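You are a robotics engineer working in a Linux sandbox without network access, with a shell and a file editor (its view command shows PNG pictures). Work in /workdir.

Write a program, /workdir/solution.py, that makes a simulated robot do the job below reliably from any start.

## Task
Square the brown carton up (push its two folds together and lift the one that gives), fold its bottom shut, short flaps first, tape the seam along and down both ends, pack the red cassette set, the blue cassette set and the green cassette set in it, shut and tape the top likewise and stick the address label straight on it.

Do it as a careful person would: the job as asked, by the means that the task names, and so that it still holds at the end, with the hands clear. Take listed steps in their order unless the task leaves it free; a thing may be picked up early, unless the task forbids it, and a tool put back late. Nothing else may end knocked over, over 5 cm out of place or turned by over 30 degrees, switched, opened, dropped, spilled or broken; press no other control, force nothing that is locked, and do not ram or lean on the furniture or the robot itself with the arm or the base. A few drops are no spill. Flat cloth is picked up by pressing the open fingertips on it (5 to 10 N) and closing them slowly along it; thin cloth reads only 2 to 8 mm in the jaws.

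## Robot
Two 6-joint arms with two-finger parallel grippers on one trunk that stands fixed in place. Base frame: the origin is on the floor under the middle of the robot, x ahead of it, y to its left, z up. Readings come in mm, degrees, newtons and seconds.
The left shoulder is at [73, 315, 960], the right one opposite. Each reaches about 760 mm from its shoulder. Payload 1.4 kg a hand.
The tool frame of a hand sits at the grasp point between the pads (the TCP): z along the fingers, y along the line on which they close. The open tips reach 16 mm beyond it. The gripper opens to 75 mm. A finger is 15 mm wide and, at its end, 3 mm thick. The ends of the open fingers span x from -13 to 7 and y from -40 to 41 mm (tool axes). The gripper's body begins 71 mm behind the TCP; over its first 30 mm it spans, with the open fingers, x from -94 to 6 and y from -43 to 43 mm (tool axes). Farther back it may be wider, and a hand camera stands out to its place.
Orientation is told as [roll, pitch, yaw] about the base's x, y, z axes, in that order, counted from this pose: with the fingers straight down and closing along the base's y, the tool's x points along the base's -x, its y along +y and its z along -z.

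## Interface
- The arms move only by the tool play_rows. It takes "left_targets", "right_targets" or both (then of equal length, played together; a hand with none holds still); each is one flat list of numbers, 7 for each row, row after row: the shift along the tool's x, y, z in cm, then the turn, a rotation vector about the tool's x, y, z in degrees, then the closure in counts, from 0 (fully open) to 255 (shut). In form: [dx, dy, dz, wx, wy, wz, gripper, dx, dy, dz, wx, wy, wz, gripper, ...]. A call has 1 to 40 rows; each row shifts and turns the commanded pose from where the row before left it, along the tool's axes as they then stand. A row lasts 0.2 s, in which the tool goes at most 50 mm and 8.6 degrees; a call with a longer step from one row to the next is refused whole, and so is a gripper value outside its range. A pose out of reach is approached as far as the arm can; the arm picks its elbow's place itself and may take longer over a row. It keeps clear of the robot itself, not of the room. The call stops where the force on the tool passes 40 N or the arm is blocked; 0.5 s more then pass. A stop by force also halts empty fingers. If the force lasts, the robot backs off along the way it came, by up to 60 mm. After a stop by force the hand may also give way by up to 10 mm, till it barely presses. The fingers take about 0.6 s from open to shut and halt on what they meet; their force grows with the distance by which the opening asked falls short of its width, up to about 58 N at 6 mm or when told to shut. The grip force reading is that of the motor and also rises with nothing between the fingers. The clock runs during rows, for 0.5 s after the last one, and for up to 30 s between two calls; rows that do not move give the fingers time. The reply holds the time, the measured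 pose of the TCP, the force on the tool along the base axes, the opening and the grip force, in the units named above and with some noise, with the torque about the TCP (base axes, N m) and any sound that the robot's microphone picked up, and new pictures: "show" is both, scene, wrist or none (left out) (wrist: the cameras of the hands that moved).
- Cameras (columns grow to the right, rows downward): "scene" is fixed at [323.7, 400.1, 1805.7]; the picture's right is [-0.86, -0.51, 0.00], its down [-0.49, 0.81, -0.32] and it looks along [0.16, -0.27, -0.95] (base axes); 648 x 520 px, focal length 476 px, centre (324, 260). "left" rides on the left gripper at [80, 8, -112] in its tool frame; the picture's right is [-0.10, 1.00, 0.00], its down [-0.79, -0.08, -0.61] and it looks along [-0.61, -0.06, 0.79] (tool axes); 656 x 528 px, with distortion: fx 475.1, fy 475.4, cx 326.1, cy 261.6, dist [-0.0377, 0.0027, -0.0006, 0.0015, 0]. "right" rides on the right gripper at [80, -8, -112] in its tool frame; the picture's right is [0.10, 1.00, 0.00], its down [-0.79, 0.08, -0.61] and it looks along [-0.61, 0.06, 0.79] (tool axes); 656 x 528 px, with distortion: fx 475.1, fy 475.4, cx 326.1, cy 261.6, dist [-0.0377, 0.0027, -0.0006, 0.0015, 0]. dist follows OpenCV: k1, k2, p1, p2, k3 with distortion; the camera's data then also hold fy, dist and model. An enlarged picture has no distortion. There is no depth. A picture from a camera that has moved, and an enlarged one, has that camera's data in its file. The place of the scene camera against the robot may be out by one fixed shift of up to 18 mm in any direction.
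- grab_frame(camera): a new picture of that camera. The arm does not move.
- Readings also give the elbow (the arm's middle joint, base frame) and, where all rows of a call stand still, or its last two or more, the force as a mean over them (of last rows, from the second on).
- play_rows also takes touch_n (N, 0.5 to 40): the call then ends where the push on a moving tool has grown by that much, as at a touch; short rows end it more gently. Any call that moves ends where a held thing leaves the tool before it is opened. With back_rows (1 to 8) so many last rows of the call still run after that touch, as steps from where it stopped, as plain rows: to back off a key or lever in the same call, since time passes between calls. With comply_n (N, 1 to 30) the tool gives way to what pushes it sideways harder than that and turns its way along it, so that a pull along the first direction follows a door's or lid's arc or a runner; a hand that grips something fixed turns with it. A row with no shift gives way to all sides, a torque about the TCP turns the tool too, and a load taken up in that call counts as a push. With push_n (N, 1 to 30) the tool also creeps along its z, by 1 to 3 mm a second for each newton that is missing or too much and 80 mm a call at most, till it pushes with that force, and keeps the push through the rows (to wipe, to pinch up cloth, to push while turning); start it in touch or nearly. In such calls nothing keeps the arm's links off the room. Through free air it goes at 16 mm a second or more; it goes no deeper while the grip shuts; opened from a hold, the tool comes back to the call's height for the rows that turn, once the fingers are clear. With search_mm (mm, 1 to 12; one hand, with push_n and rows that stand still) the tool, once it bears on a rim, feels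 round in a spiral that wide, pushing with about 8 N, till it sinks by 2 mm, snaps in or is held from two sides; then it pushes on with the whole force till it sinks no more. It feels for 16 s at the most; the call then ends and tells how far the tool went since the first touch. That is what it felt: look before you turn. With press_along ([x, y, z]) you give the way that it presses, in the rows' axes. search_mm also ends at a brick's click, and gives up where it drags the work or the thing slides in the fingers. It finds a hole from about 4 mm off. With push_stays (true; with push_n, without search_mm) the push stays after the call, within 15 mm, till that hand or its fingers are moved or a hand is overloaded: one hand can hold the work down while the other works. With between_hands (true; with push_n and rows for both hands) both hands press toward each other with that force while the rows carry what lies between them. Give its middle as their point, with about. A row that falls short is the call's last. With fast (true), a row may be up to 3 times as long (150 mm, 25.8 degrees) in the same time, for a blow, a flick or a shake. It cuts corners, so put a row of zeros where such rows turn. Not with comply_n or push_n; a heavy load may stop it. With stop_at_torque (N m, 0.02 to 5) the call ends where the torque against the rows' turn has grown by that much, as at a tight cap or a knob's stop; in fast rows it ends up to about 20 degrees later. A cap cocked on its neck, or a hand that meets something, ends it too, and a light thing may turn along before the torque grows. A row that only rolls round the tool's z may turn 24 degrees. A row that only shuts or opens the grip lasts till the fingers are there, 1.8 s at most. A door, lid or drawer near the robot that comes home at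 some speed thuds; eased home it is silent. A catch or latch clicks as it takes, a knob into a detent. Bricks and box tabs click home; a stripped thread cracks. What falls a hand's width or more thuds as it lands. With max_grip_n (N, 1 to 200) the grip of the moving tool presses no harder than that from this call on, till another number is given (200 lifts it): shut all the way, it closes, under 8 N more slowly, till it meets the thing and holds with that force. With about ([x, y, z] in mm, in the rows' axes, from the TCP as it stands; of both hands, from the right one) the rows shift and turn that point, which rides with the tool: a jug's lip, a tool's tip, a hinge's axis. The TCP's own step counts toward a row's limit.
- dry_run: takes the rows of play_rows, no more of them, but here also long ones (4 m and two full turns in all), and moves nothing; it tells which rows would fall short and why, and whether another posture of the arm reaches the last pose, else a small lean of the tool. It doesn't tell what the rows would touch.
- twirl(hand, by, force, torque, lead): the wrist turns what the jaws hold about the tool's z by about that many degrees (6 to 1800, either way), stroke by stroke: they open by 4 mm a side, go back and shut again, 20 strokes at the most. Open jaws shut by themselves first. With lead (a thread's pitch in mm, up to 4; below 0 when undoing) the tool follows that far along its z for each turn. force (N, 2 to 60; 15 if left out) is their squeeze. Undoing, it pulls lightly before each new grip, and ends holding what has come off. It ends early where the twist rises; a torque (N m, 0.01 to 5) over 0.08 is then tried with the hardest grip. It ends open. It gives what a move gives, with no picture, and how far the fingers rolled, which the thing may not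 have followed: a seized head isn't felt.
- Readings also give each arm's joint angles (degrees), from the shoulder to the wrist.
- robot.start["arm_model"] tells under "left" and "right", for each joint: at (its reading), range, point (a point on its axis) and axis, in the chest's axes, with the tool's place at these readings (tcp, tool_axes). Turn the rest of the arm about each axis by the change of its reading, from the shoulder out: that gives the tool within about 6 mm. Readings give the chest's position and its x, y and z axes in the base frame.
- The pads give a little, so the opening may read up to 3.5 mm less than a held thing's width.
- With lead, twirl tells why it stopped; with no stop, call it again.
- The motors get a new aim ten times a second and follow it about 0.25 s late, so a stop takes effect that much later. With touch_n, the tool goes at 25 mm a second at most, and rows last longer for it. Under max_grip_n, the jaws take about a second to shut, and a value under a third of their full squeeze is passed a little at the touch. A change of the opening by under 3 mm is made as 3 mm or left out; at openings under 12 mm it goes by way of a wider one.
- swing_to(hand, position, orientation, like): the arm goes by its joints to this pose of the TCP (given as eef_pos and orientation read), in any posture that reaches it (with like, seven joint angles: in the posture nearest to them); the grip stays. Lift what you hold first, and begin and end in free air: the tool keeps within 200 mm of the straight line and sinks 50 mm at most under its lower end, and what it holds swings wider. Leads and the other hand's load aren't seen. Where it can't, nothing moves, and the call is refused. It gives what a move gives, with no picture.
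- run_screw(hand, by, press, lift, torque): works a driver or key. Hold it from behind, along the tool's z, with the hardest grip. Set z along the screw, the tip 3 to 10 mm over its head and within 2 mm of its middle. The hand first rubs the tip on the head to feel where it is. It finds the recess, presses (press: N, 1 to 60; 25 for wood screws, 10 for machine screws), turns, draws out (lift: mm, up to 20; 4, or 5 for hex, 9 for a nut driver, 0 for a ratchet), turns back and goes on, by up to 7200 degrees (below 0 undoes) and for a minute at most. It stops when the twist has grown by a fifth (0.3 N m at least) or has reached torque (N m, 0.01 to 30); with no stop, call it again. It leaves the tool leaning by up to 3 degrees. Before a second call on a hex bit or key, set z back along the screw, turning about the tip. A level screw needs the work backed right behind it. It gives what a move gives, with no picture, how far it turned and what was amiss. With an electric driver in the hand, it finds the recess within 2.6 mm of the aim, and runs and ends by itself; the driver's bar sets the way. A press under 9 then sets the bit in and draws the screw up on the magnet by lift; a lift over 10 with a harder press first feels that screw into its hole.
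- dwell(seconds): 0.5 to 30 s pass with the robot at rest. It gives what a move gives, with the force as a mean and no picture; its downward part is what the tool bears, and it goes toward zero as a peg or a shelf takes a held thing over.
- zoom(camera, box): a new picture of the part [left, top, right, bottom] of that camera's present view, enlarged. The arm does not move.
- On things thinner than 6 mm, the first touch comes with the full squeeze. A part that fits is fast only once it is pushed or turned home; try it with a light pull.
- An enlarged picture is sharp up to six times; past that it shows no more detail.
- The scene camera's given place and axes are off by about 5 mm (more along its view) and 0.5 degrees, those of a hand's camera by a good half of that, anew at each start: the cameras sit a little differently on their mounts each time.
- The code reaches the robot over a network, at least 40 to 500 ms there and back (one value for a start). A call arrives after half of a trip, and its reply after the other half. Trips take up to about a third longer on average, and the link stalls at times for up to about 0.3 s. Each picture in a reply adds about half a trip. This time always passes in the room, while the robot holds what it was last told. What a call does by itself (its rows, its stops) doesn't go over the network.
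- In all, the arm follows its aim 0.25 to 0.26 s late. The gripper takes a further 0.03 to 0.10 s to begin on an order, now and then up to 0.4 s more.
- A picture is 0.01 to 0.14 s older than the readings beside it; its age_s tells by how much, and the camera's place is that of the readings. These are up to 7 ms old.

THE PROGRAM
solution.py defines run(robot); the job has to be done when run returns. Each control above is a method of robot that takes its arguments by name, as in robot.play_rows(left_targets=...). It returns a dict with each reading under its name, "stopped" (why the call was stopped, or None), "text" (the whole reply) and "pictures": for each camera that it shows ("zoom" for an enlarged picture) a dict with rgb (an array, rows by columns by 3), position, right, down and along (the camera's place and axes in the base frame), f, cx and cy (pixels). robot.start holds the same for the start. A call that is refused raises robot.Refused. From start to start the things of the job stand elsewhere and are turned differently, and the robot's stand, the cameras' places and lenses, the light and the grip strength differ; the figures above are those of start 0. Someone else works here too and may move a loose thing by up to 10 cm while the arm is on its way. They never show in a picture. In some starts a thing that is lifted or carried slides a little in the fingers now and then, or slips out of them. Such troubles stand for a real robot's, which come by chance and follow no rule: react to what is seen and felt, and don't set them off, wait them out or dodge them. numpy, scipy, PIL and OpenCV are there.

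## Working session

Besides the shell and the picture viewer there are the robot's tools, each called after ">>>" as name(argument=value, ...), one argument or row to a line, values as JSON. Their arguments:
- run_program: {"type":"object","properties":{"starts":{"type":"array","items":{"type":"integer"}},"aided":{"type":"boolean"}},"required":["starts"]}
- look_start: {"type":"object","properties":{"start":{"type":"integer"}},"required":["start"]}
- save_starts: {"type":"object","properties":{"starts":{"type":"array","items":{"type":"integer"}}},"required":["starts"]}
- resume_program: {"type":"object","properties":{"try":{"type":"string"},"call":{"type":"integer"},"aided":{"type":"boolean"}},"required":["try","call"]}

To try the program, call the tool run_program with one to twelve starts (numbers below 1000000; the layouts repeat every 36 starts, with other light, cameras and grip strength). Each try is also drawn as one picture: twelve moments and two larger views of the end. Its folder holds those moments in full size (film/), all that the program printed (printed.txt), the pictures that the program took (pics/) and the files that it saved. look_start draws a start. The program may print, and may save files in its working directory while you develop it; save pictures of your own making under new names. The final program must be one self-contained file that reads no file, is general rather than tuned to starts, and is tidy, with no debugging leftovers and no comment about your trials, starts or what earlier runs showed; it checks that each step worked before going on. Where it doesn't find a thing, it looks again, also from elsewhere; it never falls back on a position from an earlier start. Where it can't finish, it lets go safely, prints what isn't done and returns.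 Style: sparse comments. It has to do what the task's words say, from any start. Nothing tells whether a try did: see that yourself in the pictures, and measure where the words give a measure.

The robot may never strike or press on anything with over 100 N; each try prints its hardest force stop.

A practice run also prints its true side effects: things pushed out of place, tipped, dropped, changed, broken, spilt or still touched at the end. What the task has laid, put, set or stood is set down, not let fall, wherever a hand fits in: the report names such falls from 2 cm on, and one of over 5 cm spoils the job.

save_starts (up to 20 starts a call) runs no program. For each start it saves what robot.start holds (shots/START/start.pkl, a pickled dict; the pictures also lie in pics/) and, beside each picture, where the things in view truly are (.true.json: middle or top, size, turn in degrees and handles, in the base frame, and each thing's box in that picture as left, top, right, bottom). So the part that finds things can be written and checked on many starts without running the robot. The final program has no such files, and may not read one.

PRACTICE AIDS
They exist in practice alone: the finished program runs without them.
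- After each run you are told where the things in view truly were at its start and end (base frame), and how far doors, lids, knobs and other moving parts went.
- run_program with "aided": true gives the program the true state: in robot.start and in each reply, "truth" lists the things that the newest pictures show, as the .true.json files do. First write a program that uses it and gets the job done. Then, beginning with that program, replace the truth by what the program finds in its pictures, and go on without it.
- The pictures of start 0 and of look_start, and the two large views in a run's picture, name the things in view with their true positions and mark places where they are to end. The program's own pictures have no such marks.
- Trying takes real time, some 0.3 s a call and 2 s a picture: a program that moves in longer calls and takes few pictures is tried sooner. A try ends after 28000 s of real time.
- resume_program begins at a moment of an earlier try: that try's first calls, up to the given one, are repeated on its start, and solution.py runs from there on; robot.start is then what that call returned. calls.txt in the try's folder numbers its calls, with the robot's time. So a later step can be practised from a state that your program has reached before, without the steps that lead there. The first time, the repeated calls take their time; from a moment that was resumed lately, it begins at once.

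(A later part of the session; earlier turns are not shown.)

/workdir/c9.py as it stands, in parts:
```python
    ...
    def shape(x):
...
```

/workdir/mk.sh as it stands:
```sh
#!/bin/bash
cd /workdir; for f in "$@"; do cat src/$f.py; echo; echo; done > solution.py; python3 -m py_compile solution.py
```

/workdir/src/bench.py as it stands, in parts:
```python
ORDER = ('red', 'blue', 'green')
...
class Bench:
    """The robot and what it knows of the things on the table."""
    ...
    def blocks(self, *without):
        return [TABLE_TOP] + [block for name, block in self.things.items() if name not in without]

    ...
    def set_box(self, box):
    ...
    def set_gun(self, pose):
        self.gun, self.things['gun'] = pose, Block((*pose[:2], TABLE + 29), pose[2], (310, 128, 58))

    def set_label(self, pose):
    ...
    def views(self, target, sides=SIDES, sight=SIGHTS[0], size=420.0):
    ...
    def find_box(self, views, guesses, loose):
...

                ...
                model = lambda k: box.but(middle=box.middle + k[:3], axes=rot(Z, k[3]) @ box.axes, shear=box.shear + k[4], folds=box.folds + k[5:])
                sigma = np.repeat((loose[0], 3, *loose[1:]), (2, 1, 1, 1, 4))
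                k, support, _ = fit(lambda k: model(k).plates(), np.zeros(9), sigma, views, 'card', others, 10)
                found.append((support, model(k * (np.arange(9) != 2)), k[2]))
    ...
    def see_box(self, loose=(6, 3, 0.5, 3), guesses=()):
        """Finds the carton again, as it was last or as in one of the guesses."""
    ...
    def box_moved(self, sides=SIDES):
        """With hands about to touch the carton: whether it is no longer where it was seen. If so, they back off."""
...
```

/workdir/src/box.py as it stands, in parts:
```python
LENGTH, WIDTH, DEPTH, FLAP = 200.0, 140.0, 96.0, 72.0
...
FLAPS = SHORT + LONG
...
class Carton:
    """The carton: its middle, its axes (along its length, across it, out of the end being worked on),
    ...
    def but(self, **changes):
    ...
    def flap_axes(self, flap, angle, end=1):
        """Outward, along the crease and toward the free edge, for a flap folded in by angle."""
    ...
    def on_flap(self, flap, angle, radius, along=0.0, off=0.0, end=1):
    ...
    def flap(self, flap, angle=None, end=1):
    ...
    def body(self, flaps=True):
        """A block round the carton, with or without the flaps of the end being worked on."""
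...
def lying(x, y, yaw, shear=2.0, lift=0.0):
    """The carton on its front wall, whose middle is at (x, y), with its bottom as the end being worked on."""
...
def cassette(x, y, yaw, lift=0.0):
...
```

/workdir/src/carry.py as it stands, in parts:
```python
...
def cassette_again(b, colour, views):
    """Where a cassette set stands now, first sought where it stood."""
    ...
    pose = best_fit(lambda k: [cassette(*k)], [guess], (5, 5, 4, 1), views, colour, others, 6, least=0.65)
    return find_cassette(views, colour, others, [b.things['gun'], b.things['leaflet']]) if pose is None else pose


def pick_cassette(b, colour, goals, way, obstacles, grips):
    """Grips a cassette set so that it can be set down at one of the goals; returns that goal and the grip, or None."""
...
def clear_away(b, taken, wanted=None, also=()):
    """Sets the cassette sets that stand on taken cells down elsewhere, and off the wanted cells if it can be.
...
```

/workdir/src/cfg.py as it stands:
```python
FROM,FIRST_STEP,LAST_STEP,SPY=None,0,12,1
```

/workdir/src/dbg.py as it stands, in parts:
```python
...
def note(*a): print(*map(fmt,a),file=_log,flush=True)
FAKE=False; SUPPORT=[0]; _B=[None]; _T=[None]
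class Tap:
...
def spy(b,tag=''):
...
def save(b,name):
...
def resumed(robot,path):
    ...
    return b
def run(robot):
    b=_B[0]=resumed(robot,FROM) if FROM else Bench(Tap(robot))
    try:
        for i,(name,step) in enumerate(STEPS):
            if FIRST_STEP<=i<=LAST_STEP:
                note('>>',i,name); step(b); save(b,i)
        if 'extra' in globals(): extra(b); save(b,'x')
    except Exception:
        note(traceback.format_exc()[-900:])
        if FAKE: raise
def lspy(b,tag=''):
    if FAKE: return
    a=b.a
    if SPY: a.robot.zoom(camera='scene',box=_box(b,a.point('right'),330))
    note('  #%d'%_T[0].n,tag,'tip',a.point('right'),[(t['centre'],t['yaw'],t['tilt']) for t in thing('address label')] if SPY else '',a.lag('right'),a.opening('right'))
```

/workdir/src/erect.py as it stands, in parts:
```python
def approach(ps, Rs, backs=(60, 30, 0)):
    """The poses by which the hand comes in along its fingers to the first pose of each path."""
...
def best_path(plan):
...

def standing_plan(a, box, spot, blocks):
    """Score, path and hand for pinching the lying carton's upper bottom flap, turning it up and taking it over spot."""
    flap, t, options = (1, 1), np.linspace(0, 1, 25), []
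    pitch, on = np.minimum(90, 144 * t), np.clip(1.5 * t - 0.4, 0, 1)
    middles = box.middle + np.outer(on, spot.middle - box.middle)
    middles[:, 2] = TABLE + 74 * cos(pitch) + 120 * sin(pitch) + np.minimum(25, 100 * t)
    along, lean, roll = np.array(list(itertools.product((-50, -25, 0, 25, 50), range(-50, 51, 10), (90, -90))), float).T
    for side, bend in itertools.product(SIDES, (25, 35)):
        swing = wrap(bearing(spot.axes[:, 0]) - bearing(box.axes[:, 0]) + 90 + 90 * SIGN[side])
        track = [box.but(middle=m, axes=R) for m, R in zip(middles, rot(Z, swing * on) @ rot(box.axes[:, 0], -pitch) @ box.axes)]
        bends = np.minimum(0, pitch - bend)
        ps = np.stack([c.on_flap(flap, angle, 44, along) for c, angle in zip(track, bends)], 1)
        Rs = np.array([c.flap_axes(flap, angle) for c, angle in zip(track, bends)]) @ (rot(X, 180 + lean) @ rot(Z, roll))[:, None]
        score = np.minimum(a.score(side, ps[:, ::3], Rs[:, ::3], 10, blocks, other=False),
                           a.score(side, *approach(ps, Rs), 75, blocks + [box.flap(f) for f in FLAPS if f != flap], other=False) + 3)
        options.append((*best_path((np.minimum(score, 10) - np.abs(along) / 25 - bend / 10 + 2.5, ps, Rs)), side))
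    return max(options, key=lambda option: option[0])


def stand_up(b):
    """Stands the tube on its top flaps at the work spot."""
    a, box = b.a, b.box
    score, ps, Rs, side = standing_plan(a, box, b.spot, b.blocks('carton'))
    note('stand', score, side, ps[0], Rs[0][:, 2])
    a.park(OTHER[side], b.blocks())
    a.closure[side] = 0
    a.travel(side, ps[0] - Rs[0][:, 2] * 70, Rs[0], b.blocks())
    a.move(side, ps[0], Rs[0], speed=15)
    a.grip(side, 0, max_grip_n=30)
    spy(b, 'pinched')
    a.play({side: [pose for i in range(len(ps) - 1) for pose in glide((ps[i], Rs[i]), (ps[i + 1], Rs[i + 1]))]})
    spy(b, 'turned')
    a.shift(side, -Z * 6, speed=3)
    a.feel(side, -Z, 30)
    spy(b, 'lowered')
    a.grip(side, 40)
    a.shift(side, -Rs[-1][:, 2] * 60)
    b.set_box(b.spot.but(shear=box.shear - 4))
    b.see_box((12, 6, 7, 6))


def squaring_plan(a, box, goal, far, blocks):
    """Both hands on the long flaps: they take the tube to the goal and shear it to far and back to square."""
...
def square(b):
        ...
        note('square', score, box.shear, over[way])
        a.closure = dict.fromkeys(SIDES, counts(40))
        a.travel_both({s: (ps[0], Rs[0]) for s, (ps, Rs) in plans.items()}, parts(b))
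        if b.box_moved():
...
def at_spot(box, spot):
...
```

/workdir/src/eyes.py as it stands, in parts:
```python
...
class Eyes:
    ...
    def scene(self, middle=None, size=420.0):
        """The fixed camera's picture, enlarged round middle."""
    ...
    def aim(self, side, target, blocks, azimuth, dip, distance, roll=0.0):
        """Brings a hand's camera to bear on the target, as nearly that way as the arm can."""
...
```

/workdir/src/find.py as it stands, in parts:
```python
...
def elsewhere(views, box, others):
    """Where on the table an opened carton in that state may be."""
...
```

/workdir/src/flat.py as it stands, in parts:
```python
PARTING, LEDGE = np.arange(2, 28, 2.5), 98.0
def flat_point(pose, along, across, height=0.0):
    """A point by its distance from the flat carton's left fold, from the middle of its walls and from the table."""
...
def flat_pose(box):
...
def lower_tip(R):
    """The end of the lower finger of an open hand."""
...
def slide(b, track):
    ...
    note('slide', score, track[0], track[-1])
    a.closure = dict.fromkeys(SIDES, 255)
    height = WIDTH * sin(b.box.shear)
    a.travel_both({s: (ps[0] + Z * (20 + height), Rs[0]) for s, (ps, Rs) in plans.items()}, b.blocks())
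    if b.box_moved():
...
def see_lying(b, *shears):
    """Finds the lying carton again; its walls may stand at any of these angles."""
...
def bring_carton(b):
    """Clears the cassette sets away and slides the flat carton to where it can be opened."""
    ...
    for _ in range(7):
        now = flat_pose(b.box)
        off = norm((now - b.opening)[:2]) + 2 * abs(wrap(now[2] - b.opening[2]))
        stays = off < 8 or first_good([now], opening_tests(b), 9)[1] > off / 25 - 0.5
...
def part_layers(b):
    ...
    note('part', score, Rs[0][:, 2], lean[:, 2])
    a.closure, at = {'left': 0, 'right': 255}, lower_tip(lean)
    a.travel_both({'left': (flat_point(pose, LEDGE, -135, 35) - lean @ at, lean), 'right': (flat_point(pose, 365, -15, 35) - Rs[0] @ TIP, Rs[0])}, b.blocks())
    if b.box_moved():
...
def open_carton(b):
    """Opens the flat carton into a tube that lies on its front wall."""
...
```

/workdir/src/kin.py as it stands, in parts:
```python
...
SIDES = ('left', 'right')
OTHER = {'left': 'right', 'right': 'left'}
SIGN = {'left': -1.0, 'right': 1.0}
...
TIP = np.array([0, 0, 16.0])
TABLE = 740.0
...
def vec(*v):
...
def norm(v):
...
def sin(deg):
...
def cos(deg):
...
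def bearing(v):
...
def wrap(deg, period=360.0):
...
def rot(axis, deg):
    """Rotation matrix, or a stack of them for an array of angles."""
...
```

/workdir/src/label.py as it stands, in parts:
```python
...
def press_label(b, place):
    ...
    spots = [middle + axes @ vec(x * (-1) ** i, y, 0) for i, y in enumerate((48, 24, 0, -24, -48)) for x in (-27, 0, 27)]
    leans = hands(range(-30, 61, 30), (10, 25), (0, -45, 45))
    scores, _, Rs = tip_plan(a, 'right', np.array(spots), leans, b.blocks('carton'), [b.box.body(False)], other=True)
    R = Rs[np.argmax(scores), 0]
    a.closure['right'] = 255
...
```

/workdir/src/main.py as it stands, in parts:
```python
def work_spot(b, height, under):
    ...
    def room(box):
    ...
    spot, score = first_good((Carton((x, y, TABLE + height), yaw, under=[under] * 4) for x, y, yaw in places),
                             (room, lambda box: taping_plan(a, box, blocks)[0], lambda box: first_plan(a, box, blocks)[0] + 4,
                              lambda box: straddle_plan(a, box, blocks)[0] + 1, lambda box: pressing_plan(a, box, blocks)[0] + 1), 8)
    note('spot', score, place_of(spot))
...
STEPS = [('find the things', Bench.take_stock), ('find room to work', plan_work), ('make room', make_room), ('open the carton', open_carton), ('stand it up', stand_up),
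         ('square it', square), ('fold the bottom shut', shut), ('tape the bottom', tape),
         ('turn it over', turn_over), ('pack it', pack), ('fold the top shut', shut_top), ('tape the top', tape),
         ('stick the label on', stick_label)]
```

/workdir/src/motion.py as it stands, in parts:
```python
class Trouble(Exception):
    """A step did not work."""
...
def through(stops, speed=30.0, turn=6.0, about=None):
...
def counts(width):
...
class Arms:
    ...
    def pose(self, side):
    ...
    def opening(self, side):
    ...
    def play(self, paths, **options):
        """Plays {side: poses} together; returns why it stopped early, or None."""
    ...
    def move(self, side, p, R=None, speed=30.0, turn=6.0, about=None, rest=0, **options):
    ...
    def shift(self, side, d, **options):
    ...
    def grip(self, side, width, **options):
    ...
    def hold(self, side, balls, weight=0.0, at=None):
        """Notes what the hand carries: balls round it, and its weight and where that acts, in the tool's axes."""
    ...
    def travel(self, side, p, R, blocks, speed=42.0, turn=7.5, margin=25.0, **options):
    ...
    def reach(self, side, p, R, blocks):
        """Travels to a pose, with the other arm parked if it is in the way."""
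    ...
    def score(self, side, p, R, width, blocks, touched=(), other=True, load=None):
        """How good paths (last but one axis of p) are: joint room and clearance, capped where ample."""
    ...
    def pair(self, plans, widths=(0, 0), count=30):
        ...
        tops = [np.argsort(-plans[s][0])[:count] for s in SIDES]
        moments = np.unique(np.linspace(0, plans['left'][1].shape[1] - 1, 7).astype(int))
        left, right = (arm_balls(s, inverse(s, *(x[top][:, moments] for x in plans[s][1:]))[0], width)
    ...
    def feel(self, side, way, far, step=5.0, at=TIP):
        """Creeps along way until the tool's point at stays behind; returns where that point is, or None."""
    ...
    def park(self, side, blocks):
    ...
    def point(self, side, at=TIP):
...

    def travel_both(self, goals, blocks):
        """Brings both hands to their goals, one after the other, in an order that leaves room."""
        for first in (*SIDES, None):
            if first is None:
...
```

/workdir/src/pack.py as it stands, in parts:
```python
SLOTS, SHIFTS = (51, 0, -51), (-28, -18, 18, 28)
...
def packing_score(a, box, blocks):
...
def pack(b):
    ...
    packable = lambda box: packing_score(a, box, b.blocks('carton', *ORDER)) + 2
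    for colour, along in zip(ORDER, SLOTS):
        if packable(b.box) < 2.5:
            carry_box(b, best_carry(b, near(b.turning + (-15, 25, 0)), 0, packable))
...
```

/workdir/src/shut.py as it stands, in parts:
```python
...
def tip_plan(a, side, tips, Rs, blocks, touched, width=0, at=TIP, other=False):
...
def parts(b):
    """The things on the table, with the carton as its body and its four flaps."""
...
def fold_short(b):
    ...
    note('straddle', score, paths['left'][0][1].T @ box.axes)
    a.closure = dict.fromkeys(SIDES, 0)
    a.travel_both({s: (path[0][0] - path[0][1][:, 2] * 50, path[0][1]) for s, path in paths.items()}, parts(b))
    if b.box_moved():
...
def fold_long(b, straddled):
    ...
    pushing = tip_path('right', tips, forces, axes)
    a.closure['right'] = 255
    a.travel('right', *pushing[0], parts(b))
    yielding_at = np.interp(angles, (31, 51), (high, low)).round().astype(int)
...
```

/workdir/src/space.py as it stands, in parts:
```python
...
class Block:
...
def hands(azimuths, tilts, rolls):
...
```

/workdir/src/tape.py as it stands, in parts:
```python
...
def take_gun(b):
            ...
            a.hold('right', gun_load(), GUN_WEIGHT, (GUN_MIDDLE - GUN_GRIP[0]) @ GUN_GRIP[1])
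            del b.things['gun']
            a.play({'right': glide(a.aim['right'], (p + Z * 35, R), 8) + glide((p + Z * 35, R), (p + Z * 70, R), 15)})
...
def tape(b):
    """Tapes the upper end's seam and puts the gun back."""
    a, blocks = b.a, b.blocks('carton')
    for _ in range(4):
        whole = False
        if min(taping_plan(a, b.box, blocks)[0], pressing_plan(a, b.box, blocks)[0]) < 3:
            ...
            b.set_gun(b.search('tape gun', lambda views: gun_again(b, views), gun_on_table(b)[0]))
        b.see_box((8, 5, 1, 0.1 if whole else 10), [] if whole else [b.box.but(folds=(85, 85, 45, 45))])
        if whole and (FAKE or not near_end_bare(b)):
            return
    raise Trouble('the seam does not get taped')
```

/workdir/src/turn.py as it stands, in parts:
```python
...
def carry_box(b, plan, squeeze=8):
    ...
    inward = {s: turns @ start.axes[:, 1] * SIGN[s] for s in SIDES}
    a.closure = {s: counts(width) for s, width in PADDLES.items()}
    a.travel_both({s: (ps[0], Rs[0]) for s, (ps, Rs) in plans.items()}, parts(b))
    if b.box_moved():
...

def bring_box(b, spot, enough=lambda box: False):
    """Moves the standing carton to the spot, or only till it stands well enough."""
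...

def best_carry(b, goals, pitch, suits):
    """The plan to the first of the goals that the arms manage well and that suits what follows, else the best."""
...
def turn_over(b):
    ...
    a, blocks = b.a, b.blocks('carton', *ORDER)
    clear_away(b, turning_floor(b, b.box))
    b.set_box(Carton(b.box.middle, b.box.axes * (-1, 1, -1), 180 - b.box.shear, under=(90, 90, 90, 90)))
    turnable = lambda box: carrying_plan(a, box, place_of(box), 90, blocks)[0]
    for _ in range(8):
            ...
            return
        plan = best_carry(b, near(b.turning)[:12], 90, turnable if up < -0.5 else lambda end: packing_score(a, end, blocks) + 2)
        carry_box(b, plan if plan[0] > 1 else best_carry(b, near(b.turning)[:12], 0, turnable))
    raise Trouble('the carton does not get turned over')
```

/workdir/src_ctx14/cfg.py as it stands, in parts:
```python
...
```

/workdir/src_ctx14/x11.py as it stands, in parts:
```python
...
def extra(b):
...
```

```bash
cd /workdir; cat > /tmp/ed.py <<'E'
def sub(path,old,new,cnt=1):
    path='/workdir/src/'+path; s=open(path).read(); assert old in s,(path,old); open(path,'w').write(s.replace(old,new,cnt))
def between(path,a,b,new):
    path='/workdir/src/'+path; s=open(path).read(); i=s.index(a); j=s.index(b,i) if b else len(s); open(path,'w').write(s[:i]+new+s[j:])
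E
cp /tmp/ed.py ed.py; python3 - <<'E'
from ed import *
sub('bench.py',"for name, block in self.things.items() if name not in without]","for name, block in self.things.items() if not name.startswith(without)]")
sub('bench.py',"""        self.gun, self.things['gun'] = pose, Block((*pose[:2], TABLE + 29), pose[2], (310, 128, 58))
""","""        self.gun = pose
        for name, middle, size in (('gun', (66, 0, 29), (178, 128, 58)), ('gun handle', (-88, -20, 25), (136, 34, 50))):
            self.things[name] = Block(vec(*pose[:2], TABLE) + rot(Z, pose[2]) @ middle, pose[2], size)
""")
sub('tape.py',"del b.things['gun']","del b.things['gun'], b.things['gun handle']")
sub('carry.py',"[b.things['gun'], b.things['leaflet']]","b.blocks('carton', 'feeder', *ORDER)")
sub('tape.py',"a, blocks = b.a, b.blocks('carton')\n    for _ in range(4):\n        whole","a, blocks = b.a, b.blocks('carton', 'gun')\n    for _ in range(4):\n        whole")
sub('main.py',"lambda box: taping_plan(a, box, blocks)[0]","lambda box: taping_plan(a, box, b.blocks('carton', 'gun', *ORDER))[0]")
sub('main.py',"lambda box: pressing_plan(a, box, blocks)[0] + 1), 8)","lambda box: pressing_plan(a, box, blocks)[0] + 1,\n                              lambda box: squaring_plan(a, box.but(shear=72), box, 140, blocks)[0] + 3 if under == 0 else 8), 8)")
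sub('motion.py',"moments = np.unique(np.linspace(0, plans['left'][1].shape[1] - 1, 7).astype(int))","moments = np.unique(np.r_[1, np.linspace(0, plans['left'][1].shape[1] - 1, 7)].astype(int))")
sub('motion.py','''    def travel_both(self, goals, blocks):
        """Brings both hands to their goals, one after the other, in an order that leaves room."""
''','''    def travel_both(self, goals, widths, blocks):
        """Brings both hands to their goals, one after the other, in an order that leaves room."""
        self.closure = {s: counts(width) for s, width in zip(SIDES, widths)}
        if any(self.opening(s) > width + 10 for s, width in zip(SIDES, widths)):
            self.play({s: [self.aim[s]] for s in SIDES}, max_grip_n=30)
''')
sub('flat.py',"""    a.closure = dict.fromkeys(SIDES, 255)
    height = WIDTH * sin(b.box.shear)
    a.travel_both({s: (ps[0] + Z * (20 + height), Rs[0]) for s, (ps, Rs) in plans.items()}, b.blocks())""","""    height = WIDTH * sin(b.box.shear)
    a.travel_both({s: (ps[0] + Z * (20 + height), Rs[0]) for s, (ps, Rs) in plans.items()}, (0, 0), b.blocks())""")
sub('flat.py',"""    a.closure, at = {'left': 0, 'right': 255}, lower_tip(lean)
    a.travel_both({'left': (flat_point(pose, LEDGE, -135, 35) - lean @ at, lean), 'right': (flat_point(pose, 365, -15, 35) - Rs[0] @ TIP, Rs[0])}, b.blocks())""","""    at = lower_tip(lean)
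    a.travel_both({'left': (flat_point(pose, LEDGE, -135, 35) - lean @ at, lean), 'right': (flat_point(pose, 365, -15, 35) - Rs[0] @ TIP, Rs[0])},
                  (75, 0), b.blocks())""")
sub('flat.py',"""    a.closure = dict.fromkeys(SIDES, 255)
    a.travel_both({s: (ps[0] - inward[s] * 22 + Z * 30, Rs[0]) for s, (ps, Rs) in plans.items()}, b.blocks())""","""    a.travel_both({s: (ps[0] - inward[s] * 22 + Z * 30, Rs[0]) for s, (ps, Rs) in plans.items()}, (0, 0), b.blocks())""")
sub('erect.py',"""        a.closure = dict.fromkeys(SIDES, counts(40))
        a.travel_both({s: (ps[0], Rs[0]) for s, (ps, Rs) in plans.items()}, parts(b))""","""        a.travel_both({s: (ps[0], Rs[0]) for s, (ps, Rs) in plans.items()}, (38, 38), parts(b))""")
sub('shut.py',"""    a.closure = dict.fromkeys(SIDES, 0)
    a.travel_both({s: (path[0][0] - path[0][1][:, 2] * 50, path[0][1]) for s, path in paths.items()}, parts(b))""","""    a.travel_both({s: (path[0][0] - path[0][1][:, 2] * 50, path[0][1]) for s, path in paths.items()}, (75, 75), parts(b))""")
sub('turn.py',"""    a.closure = {s: counts(width) for s, width in PADDLES.items()}
    a.travel_both({s: (ps[0], Rs[0]) for s, (ps, Rs) in plans.items()}, parts(b))""","""    a.travel_both({s: (ps[0], Rs[0]) for s, (ps, Rs) in plans.items()}, PADDLES.values(), parts(b))""")
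between('turn.py','def bring_box','def best_carry','''def hop(b, place):
    """Carries the standing carton to the place, or as far toward it as the hands manage in one go."""
    carry_box(b, best_carry(b, np.linspace(place, place_of(b.box), 6)[:5], 0))


def bring_box(b, spot, enough=lambda box: False):
    """Moves the standing carton to the spot, or only till it stands well enough."""
    for _ in range(5):
        if at_spot(b.box, spot) or enough(b.box):
            return
        hop(b, place_of(spot))


''')
sub('turn.py',"def best_carry(b, goals, pitch, suits):","def best_carry(b, goals, pitch, suits=lambda box: 9):")
sub('turn.py',"""        carry_box(b, plan if plan[0] > 1 else best_carry(b, near(b.turning)[:12], 0, turnable))
""","""        if plan[0] > 1 or norm(place_of(b.box) - b.turning) < 12:
            carry_box(b, plan)
        else:
            hop(b, b.turning)
""")
sub('turn.py',"        plan = best_carry(b, near(b.turning)[:12], 90, turnable if up < -0.5 else lambda end: packing_score(a, end, blocks) + 2)",
 "        places = near(b.turning)[:12 if place_of(b.box)[2] > b.turning[2] - 25 else 1]\n        plan = best_carry(b, places, 90, turnable if up < -0.5 else lambda end: packing_score(a, end, blocks) + 2)")
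sub('erect.py',"a.score(side, *approach(ps, Rs), 75, blocks + [box.flap(f) for f in FLAPS if f != flap], other=False) + 3)",
"a.score(side, *approach(ps, Rs), 75, blocks + [box.flap(f) for f in FLAPS if f != flap], other=False) + 3)\n        score = np.minimum(score, a.score(side, *approach(ps[:, ::-1], Rs[:, ::-1], (50, 0)), 40, blocks, other=False) + 3)")
sub('label.py',"""    leans = hands(range(-30, 61, 30), (10, 25), (0, -45, 45))
    scores, _, Rs = tip_plan(a, 'right', np.array(spots), leans, b.blocks('carton'), [b.box.body(False)], other=True)
    R = Rs[np.argmax(scores), 0]""","""    leans, tips = hands(range(-30, 61, 30), (10, 25, 35), (0, -45, 45)), np.array([spots[0] + Z * 25, *spots, spots[-1] + Z * 50])
    scores, _, Rs = tip_plan(a, 'right', tips, leans, b.blocks('carton'), [b.box.body(False)], other=True)
    R = Rs[np.argmax(np.minimum(scores, 9) - Rs[:, 0, 2, 2]), 0]""")
sub('label.py',"    a.closure['right'] = 255\n    a.reach('right', spots[0] + Z * 25 - R @ TIP, R, b.blocks())","    a.closure['right'] = 255\n    a.reach('right', tips[0] - R @ TIP, R, b.blocks())")
E
grep -n "travel_both\|a.closure" src/{flat,erect,shut,turn,tape,label,carry}.py | cut -c1-140; ./mk3.sh 12 -
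cat > fk.sh <<'E'
#!/bin/bash
# fk.sh START... : why the fake runs ended
for s in "$@"; do echo "== $s $(grep -E '^(spot|turning|opening)' /tmp/fk/$s.txt | tr -s ' ' | tr '\n' ' ')"; grep -E "^(best|carry|slide|part|push|stand|square|pick|clear|label grip|lay|first|hold|press|straddle|gun lean|>>)" /tmp/fk/$s.txt | tail -${N:-3} | cut -c1-150; grep -o "in [a-z_]*$" /tmp/fk/$s.txt | cut -c4- | tr '\n' ' '; echo; done
E
chmod +x fk.sh; (OMP_NUM_THREADS=1 timeout 3000 python3 fake.py > /tmp/fk_all.txt 2>&1 &) ; sleep 5
```

```text
src/flat.py:110:    a.travel_both({s: (ps[0] + Z * (20 + height), Rs[0]) for s, (ps, Rs) in plans.items()}, (0, 0), b.blocks())
src/flat.py:199:    a.travel_both({'left': (flat_point(pose, LEDGE, -135, 35) - lean @ at, lean), 'right': (flat_point(pose, 365, -15, 35) -
src/flat.py:230:    a.travel_both({s: (ps[0] - inward[s] * 22 + Z * 30, Rs[0]) for s, (ps, Rs) in plans.items()}, (0, 0), b.blocks())
src/erect.py:36:    a.closure[side] = 0
src/erect.py:85:        a.travel_both({s: (ps[0], Rs[0]) for s, (ps, Rs) in plans.items()}, (38, 38), parts(b))
src/shut.py:40:    b.a.closure[side] = counts(36)
src/shut.py:80:    a.travel_both({s: (path[0][0] - path[0][1][:, 2] * 50, path[0][1]) for s, path in paths.items()}, (75, 75), parts(b))
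src/shut.py:119:    a.closure['right'] = 255
src/turn.py:43:    a.travel_both({s: (ps[0], Rs[0]) for s, (ps, Rs) in plans.items()}, PADDLES.values(), parts(b))
src/tape.py:65:        a.closure['right'] = counts(52)
src/tape.py:175:    a.closure['left'] = 0
src/tape.py:203:    a.closure['left'] = 255
src/label.py:69:        a.closure['right'] = counts(32)
src/label.py:141:    a.closure['right'] = 255
src/carry.py:52:        a.closure['left'] = counts(width)
```

```bash
cd /workdir; python3 - <<'E'
from ed import *
sub('motion.py',"self.play({s: [self.aim[s]] for s in SIDES}, max_grip_n=30)","self.play({s: [self.aim[s]] for s in SIDES})")
E
cat > jumps.py <<'E'
import pickle,sys,glob,numpy as np
for d in sorted(glob.glob('/workdir/runs/%s*'%sys.argv[1]),key=lambda s:int(s.split('start')[1])):
    last={}; out=[]
    with open(d+'/views.pkl','rb') as f:
        while 1:
            try: v=pickle.load(f)
            except Exception: break
            for t in v['truth']:
                n=t['name']
                if 'carton' in n or 'centre' not in t: continue
                n=t.get('colour','')+n; c=np.array(t['centre'])
                if n in last and np.linalg.norm(c-last[n][0])>15 and 'gun' not in n or n in last and 'gun' in n and c[2]<775 and last[n][0][2]<775 and np.linalg.norm(c-last[n][0])>20: out.append('%s %d-%d %s>%s'%(n[:9],last[n][1],v['n'],last[n][0][:2].astype(int).tolist(),c.astype(int).tolist()))
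                last[n]=(c,v['n'])
    print(d.split('start')[1],len(out),'; '.join(out)[:420])
E
python3 - <<'E'
import pickle
v=pickle.load(open('/workdir/runs/076_start4/views.pkl','rb')); print([{k:t[k] for k in t if k not in('box',)} for t in v['truth'] if 'cass' in t['name']][:2]); print({t['name'] for t in v['truth']})
E
grep -E "^(pick|put|packed)" runs/076_start4/log.txt | cut -c1-200 | tail -11; grep -E "^(pick|put)" runs/076_start9/log.txt | cut -c1-120
```

```text
[{'name': 'cassette set', 'centre': [507.0, 121.0, 776.0], 'size': [112.0, 37.0, 72.0], 'yaw': -166.0, 'tilt': 0, 'foot_top_z': [740.0, 812.0]}, {'name': 'cassette set', 'centre': [522.0, 195.0, 776.0], 'size': [112.0, 37.0, 72.0], 'yaw': 177.0, 'tilt': 0, 'foot_top_z': [740.0, 812.0]}]
{'brown carton back wall', 'brown carton front bottom flap', 'address label', 'brown carton front top flap', 'brown carton inside', 'brown carton back top flap', 'cassette set', 'brown carton left wall', 'brown carton back bottom flap', 'label feeder', 'brown carton left top flap', 'red tape gun', 'brown carton left bottom flap', 'brown carton'}
pick red 1 [-18.   0.  26.] [ 0.24  0.   -0.97] 15.0 3.4
put [ 0.2  0.8 -1.3] 36.1
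packed red 5211.8 (((480.0 23.0 783.0) 90.0 0) ((532.0 404.0 776.0) -180.0 0) ((307.0 301.0 776.0) 90.0 0))
pick blue 1 [-28.   0.  26.] [ 0.24  0.   -0.97] 15.0 6.1
pick blue 1 [-28.   0.  26.] [ 0.24  0.   -0.97] 15.0 6.1
pick blue 1 [-28.   0.  26.] [ 0.24  0.   -0.97] 15.0 6.1
put [ 0.8  0.5 -1.9] 36.1
packed blue 3556.3 (((480.0 23.0 783.0) 90.0 0) ((429.0 25.0 780.0) 90.0 0) ((307.0 301.0 776.0) 90.0 0))
pick green 0 [18.  0. 26.] [-0.24  0.   -0.97] 15.0 1.9
put [-1.4  1.7 -1.8] 36.1
packed green 4110.5 (((480.0 23.0 783.0) 90.0 0) ((429.0 25.0 780.0) 90.0 0) ((379.0 22.0 783.0) 89.0 0))
pick blue 1 [ 0.  0. 26.] [ 0.  0. -1.] 14.9 10.5
put [ 2.1 -1.3 -0.6] 36.0
pick green 0 [ 0.  0. 26.] [ 0.  0. -1.] 15.0 15.0
pick green 0 [ 0.  0. 26.] [ 0.  0. -1.] 15.0 15.0
pick green 0 [ 0.  0. 26.] [ 0.  0. -1.] 15.0 15.0
put [ 1.4 -2.2 -2.3] 36.0
pick red 3 [ 0.  0. 26.] [ 0.  0. -1.] 15.0 9.5
put [ 0.4 -2.1 -2.8] 35.4
```

```bash
cd /workdir; cat > jumps.py <<'E'
import pickle,sys,glob,numpy as np
# every distinct resting place of each kind of thing, with the call at which it was first seen there
for d in sorted(glob.glob('/workdir/runs/%s*'%sys.argv[1]),key=lambda s:int(s.split('start')[1])):
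    seen={}
    with open(d+'/views.pkl','rb') as f:
        while 1:
            try: v=pickle.load(f)
            except Exception: break
            for t in v['truth']:
                n=t['name']
                if n not in('cassette set','red tape gun','label feeder'): continue
                c=np.array(t['centre']); L=seen.setdefault(n[:3],[])
                if c[2]<785 and all(np.linalg.norm(c-p)>18 for p,_ in L): L.append((c,v['n']))
    print(d.split('start')[1],' | '.join(k+' '+' '.join('%d,%d%s'%(*p[:2],'@%d'%n if n>95 else '') for p,n in L) for k,L in seen.items() if len(L)>1)[:400])
E
python3 jumps.py 076
```

```text
0 cas 440,303 551,343 500,453 430,526@117 406,602@130
1 cas 363,-212 665,12 513,108
2 cas 292,254 414,362 336,498 458,477@121
3 cas 423,222 484,311 551,417 504,475@117 354,478@129 429,553@142
4 cas 507,121 522,195 324,311 307,301@117 532,404@129 381,429@142 480,23@510 442,384@529 429,25@548 379,22@573 525,-60@597 480,-36@597 433,-18@597 539,-89@619 496,-62@619 450,-41@619 543,-50@888 524,2@909 476,-13@909
5 cas 431,241 541,329 377,378 282,425@117 432,576@129 305,552@142
6 cas 486,301 508,391 370,483 413,573@129 378,545@145
7 cas 532,156 611,258 463,408
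8 cas 276,320 501,380 346,448 358,501@117 408,574@130
9 cas 518,291 512,481 387,351 485,496@120 380,436@129 360,548@145 365,673@158
10 cas 570,335 392,260 571,432 502,453@117 474,531@129 399,604@142
11 cas 456,328 584,310 626,459 447,455@114 469,531@128
```

```bash
cd /workdir; sleep 420; cat /tmp/fk_all.txt | sort -n | tr '\n' ';' | sed 's/cpu [0-9]*s sim//g'
```

```text
0 ok 51s  0 !!;1 ok 50s  0 !!;2 Trouble('the arms cannot both get to their places') 33s  0 !!;3 ok 45s  0 !!;4 ok 54s  0 !!;5 ok 70s  1 !!;6 ok 104s  2 !!;7 ok 44s  0 !!;8 ok 83s  3 !!;9 ok 91s  2 !!;10 ok 53s  0 !!;11 ok 51s  0 !!;12 ok 56s  0 !!;13 ok 49s  0 !!;14 ok 66s  1 !!;
```

```bash
cd /workdir; python3 - <<'E'
from ed import *
between('erect.py','def standing_plan','def squaring_plan','''def standing_plan(a, box, spot, blocks):
    """Score, path and hand for pinching the lying carton's upper bottom flap, turning it up and taking it over spot."""
    flap, t, options = (1, 1), np.linspace(0, 1, 25), []
    pitch, on = np.minimum(90, 144 * t), np.clip(1.5 * t - 0.4, 0, 1)
    middles = box.middle + np.outer(on, spot.middle - box.middle)
    middles[:, 2] = TABLE + 74 * cos(pitch) + 120 * sin(pitch) + np.minimum(25, 100 * t)
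    along, lean, roll = np.array(list(itertools.product((-50, -25, 0, 25, 50), range(-50, 51, 10), (90, -90))), float).T
    for side, bend in itertools.product(SIDES, (25, 35)):
        swing = wrap(bearing(spot.axes[:, 0]) - bearing(box.axes[:, 0]) + 90 + 90 * SIGN[side])
        track = [box.but(middle=m, axes=R) for m, R in zip(middles, rot(Z, swing * on) @ rot(box.axes[:, 0], -pitch) @ box.axes)]
        bends = np.minimum(0, pitch - bend)
        ps = np.stack([c.on_flap(flap, angle, 44, along) for c, angle in zip(track, bends)], 1)
        Rs = np.array([c.flap_axes(flap, angle) for c, angle in zip(track, bends)]) @ (rot(X, 180 + lean) @ rot(Z, roll))[:, None]
        score = np.minimum.reduce([a.score(side, ps[:, ::3], Rs[:, ::3], 10, blocks, other=False),
                                   a.score(side, *approach(ps, Rs), 75, blocks + [box.flap(f) for f in FLAPS if f != flap], other=False) + 3,
                                   a.score(side, *approach(ps[:, ::-1], Rs[:, ::-1], (50, 0)), 40, blocks, other=False) + 3])
        options.append((*best_path((np.minimum(score, 10) - np.abs(along) / 25 - bend / 10 + 2.5, ps, Rs)), side))
    return max(options, key=lambda option: option[0])


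def is_lying(box):
    return box.axes[2, 1] > 0.7


def stand_up(b):
    """Stands the tube on its top flaps at the work spot."""
    a = b.a
    for _ in range(5):
        if not is_lying(b.box):
            return
        if b.box.shear < 45:
            open_carton(b)
        box, tube = b.box, b.spot.but(shear=b.box.shear - 4)
        score, ps, Rs, side = standing_plan(a, box, b.spot, b.blocks('carton'))
        note('stand', score, side, ps[0], Rs[0][:, 2])
        if score < -3:
            bring_carton(b)
            continue
        a.park(OTHER[side], b.blocks())
        a.closure[side] = 0
        a.travel(side, ps[0] - Rs[0][:, 2] * 70, Rs[0], b.blocks())
        if b.box_moved([side]):
            see_lying(b, box.shear)
            continue
        a.move(side, ps[0], Rs[0], speed=15)
        a.grip(side, 0, max_grip_n=30)
        spy(b, 'pinched')
        try:
            a.play({side: through(list(zip(ps, Rs)))})
            spy(b, 'turned')
            a.shift(side, -Z * 6, speed=3)
            a.feel(side, -Z, 30)
        except Slipped:
            pass
        a.grip(side, 40)
        a.shift(side, -a.aim[side][1][:, 2] * 60)
        b.set_box(tube)
        if not b.see_box((12, 6, 7, 6), [box, lying(*flat_pose(box), 30)]).axes[2, 2] > 0.7:
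            see_lying(b, b.box.shear)
    raise Trouble('the carton does not get stood up')


''')
sub('bench.py',"""                sigma = np.repeat((loose[0], 3, *loose[1:]), (2, 1, 1, 1, 4))
""","""                sigma = np.r_[loose[0], loose[0], 3, loose[1:3], np.where(box.folds == 90, 0.1, loose[3])]
""")
sub('tape.py',"""        b.see_box((8, 5, 1, 0.1 if whole else 10), [] if whole else [b.box.but(folds=(85, 85, 45, 45))])
        if whole and (FAKE or not near_end_bare(b)):
            return""","""        b.see_box((8, 5, 1, 10), [b.box.but(folds=(85, 85, 45, 45))])
        if whole and b.box.folds[2:].min() > 75 and (FAKE or not near_end_bare(b)):
            return b.set_box(b.box.but(folds=[90] * 4))""")
sub('turn.py',"""    clear_away(b, turning_floor(b, b.box))
    b.set_box(Carton(b.box.middle, b.box.axes * (-1, 1, -1), 180 - b.box.shear, under=(90, 90, 90, 90)))
""","""    if b.box.under.min() < 90:
        glance(b)
        clear_away(b, turning_floor(b, b.box))
        b.set_box(Carton(b.box.middle, b.box.axes * (-1, 1, -1), 180 - b.box.shear, under=[90] * 4))
""")
sub('pack.py',"""    for colour, along in zip(ORDER, SLOTS):
        if packable""","""    for colour, along in list(zip(ORDER, SLOTS))[len(b.packed):]:
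        if packable""")
sub('flat.py',"""        now = flat_pose(b.box)
        off = norm""","""        glance(b)
        now = flat_pose(b.box)
        off = norm""")
sub('carry.py','''def pick_cassette(''','''def glance(b):
    """Notes where the cassette sets, the gun and the feeder are if the fixed camera shows them elsewhere."""
    views = [b.e.scene(vec(470, y, TABLE), 600) for y in (300, -300)]
    for colour in (c for c in ORDER if c in b.things):
        pose = cassette_again(b, colour, views)
        if pose is not None and norm(pose[:2] - b.things[colour].middle[:2]) > 15:
            note('glance', colour, b.things[colour].middle, pose)
            b.things[colour] = cassette(*pose[:3])
    for again, old, keep in ((gun_again, b.gun, b.set_gun), (label_again, b.label, b.set_label)):
        pose = again(b, views)
        if pose is not None and 15 < norm(pose[:2] - old[:2]) < 130:
            note('glance', old, pose)
            keep(pose)


def pick_cassette(''')
between('main.py','STEPS =',None,'''STEPS = (('find the things', Bench.take_stock), ('find room to work', plan_work), ('make room', make_room),
         ('open the carton', open_carton), ('stand it up', stand_up), ('square it', square), ('fold the bottom shut', shut),
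         ('tape the bottom', tape), ('turn it over', turn_over), ('pack it', pack), ('fold the top shut', shut_top),
         ('tape the top', tape), ('stick the label on', stick_label))


def let_go(b):
    """Sets down what the hands hold, takes them off the carton and parks them."""
    a = b.a
    for side in SIDES:
        if side == 'right' and a.weight[side] is not None:
            a.shift(side, Z * 60)
            put_gun_back(b)
        if a.load[side] is not None:
            a.feel(side, -Z, 220)
            a.hold(side, None)
        a.move(side, *a.pose(side))
        if a.point(side)[2] < TABLE + 250:
            a.grip(side, min(75, a.opening(side) + 12))
            a.shift(side, Z * 20 - a.aim[side][1][:, 2] * 60, speed=12)
    for side in SIDES:
        a.park(side, b.blocks())


def look_again(b):
    if b.box is not None and is_lying(b.box):
        see_lying(b, b.box.shear, 2, 30, 60)
    elif b.box is not None:
        b.see_box((12, 6, 4, 10))


def attempt(b, *actions):
    """Does the actions in turn; returns what went wrong, or None."""
    try:
        for action in actions:
            action(b)
    except (Trouble, b.a.robot.Refused) as trouble:
        note('TROUBLE', repr(trouble), ' '.join(f.name for f in traceback.extract_tb(trouble.__traceback__)[1:]))
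        return trouble
    return None


def run(robot):
    b = Bench(robot)
    for i, (_, step) in enumerate(STEPS):
        trouble = attempt(b, step)
        for last in (False, False, True):
            if trouble is None:
                break
            attempt(b, let_go)
            if last:
                print(f'Stopped because {trouble}. Not done: ' + '; '.join(name for name, _ in STEPS[i:]))
                return
            trouble = attempt(b, look_again, step)
    print('The carton is packed, taped and labelled.')
''')
between('dbg.py','def run(robot)','def lspy','''def run(robot):
    b=_B[0]=resumed(robot,FROM) if FROM else Bench(Tap(robot))
    try:
        for i,(name,step) in enumerate(STEPS):
            if FIRST_STEP<=i<=LAST_STEP:
                note('>>',i,name)
                if FAKE: step(b); continue
                trouble=attempt(b,step)
                for last in (False,False,True):
                    if trouble is None: break
                    attempt(b,let_go)
                    if last: note('GAVE UP',trouble); return
                    trouble=attempt(b,look_again,step)
                save(b,i)
        if 'extra' in globals(): extra(b); save(b,'x')
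        note('DONE')
    except Exception:
        note(traceback.format_exc()[-900:])
        if FAKE: raise
''')
E
sleep 400; cat /tmp/fk_all.txt | sort -n | grep -v " ok " | sed 's/cpu [0-9]*s sim//g'; wc -l /tmp/fk_all.txt
```

```text
2 Trouble('the arms cannot both get to their places') 33s  0 !!
20 Trouble('no free way for the left arm') 63s  1 !!
29 /tmp/fk_all.txt
```

```bash
cd /workdir; pgrep -af fake.py; cat /tmp/fk_all.txt | tail -50; wc -l src/*.py; cat mk3.sh; cat fk.sh
```

```text
18780 timeout 3000 python3 fake.py
1 ok 50s cpu 839s sim 0 !!
0 ok 51s cpu 763s sim 0 !!
2 Trouble('the arms cannot both get to their places') 33s cpu 40s sim 0 !!
3 ok 45s cpu 760s sim 0 !!
4 ok 54s cpu 766s sim 0 !!
5 ok 70s cpu 801s sim 1 !!
7 ok 44s cpu 740s sim 0 !!
6 ok 104s cpu 786s sim 2 !!
8 ok 83s cpu 748s sim 3 !!
9 ok 91s cpu 769s sim 2 !!
10 ok 53s cpu 782s sim 0 !!
11 ok 51s cpu 784s sim 0 !!
12 ok 56s cpu 803s sim 0 !!
13 ok 49s cpu 769s sim 0 !!
14 ok 66s cpu 763s sim 1 !!
16 ok 61s cpu 829s sim 0 !!
15 ok 137s cpu 768s sim 2 !!
18 ok 53s cpu 764s sim 1 !!
17 ok 96s cpu 783s sim 2 !!
20 Trouble('no free way for the left arm') 63s cpu 715s sim 1 !!
19 ok 73s cpu 774s sim 1 !!
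21 ok 49s cpu 761s sim 0 !!
22 ok 62s cpu 759s sim 1 !!
23 ok 50s cpu 780s sim 1 !!
25 ok 46s cpu 773s sim 0 !!
24 ok 94s cpu 767s sim 2 !!
26 ok 65s cpu 754s sim 0 !!
28 ok 62s cpu 767s sim 1 !!
27 ok 112s cpu 833s sim 4 !!
   104 src/bench.py
    65 src/box.py
   102 src/calib.py
    57 src/cam.py
   178 src/carry.py
     1 src/cfg.py
   101 src/dbg.py
   121 src/erect.py
   119 src/eyes.py
    85 src/find.py
   270 src/flat.py
   158 src/kin.py
   175 src/label.py
    83 src/main.py
   333 src/motion.py
    45 src/pack.py
     1 src/res.py
   134 src/see.py
   149 src/shut.py
   140 src/shut_ctx10.py
    94 src/shut_old.py
    89 src/space.py
   228 src/steps.py
   280 src/tape.py
    24 src/tape_old.py
   146 src/turn.py
    11 src/x0.py
    30 src/x1.py
     5 src/x10.py
    46 src/x11.py
    16 src/x2.py
    23 src/x3.py
    16 src/x4.py
    37 src/x5.py
    50 src/x6.py
    30 src/x7.py
    20 src/x8.py
    22 src/x9.py
    31 src/x_basic.py
  3619 total
#!/bin/bash
# mk3.sh LAST_STEP [RUN CKPT [extra part]] : dev build; prints the call to resume from
cd /workdir; P="kin space cam calib box see find motion eyes bench carry flat erect shut tape turn pack label main dbg"
for p in $P; do touch src/$p.py; done
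if [ -n "$2" ] && [ "$2" != - ]; then f=$(ls -d /workdir/runs/$2*| head -1)/ck_$3.pkl; n=${FIRST:-$(( ${3//[!0-9]/} + 1 ))}; python3 -c "import pickle;print('resume','$f',pickle.load(open('$f','rb'))['call'])"; echo "FROM,FIRST_STEP,LAST_STEP,SPY='$f',$n,$1,${SPY:-1}" > src/cfg.py
else echo "FROM,FIRST_STEP,LAST_STEP,SPY=None,0,$1,${SPY:-1}" > src/cfg.py; fi
./mk.sh $P cfg $4
#!/bin/bash
# fk.sh START... : why the fake runs ended
for s in "$@"; do echo "== $s $(grep -E '^(spot|turning|opening)' /tmp/fk/$s.txt | tr -s ' ' | tr '\n' ' ')"; grep -E "^(best|carry|slide|part|push|stand|square|pick|clear|label grip|lay|first|hold|press|straddle|gun lean|>>)" /tmp/fk/$s.txt | tail -${N:-3} | cut -c1-150; grep -o "in [a-z_]*$" /tmp/fk/$s.txt | cut -c4- | tr '\n' ' '; echo; done
```

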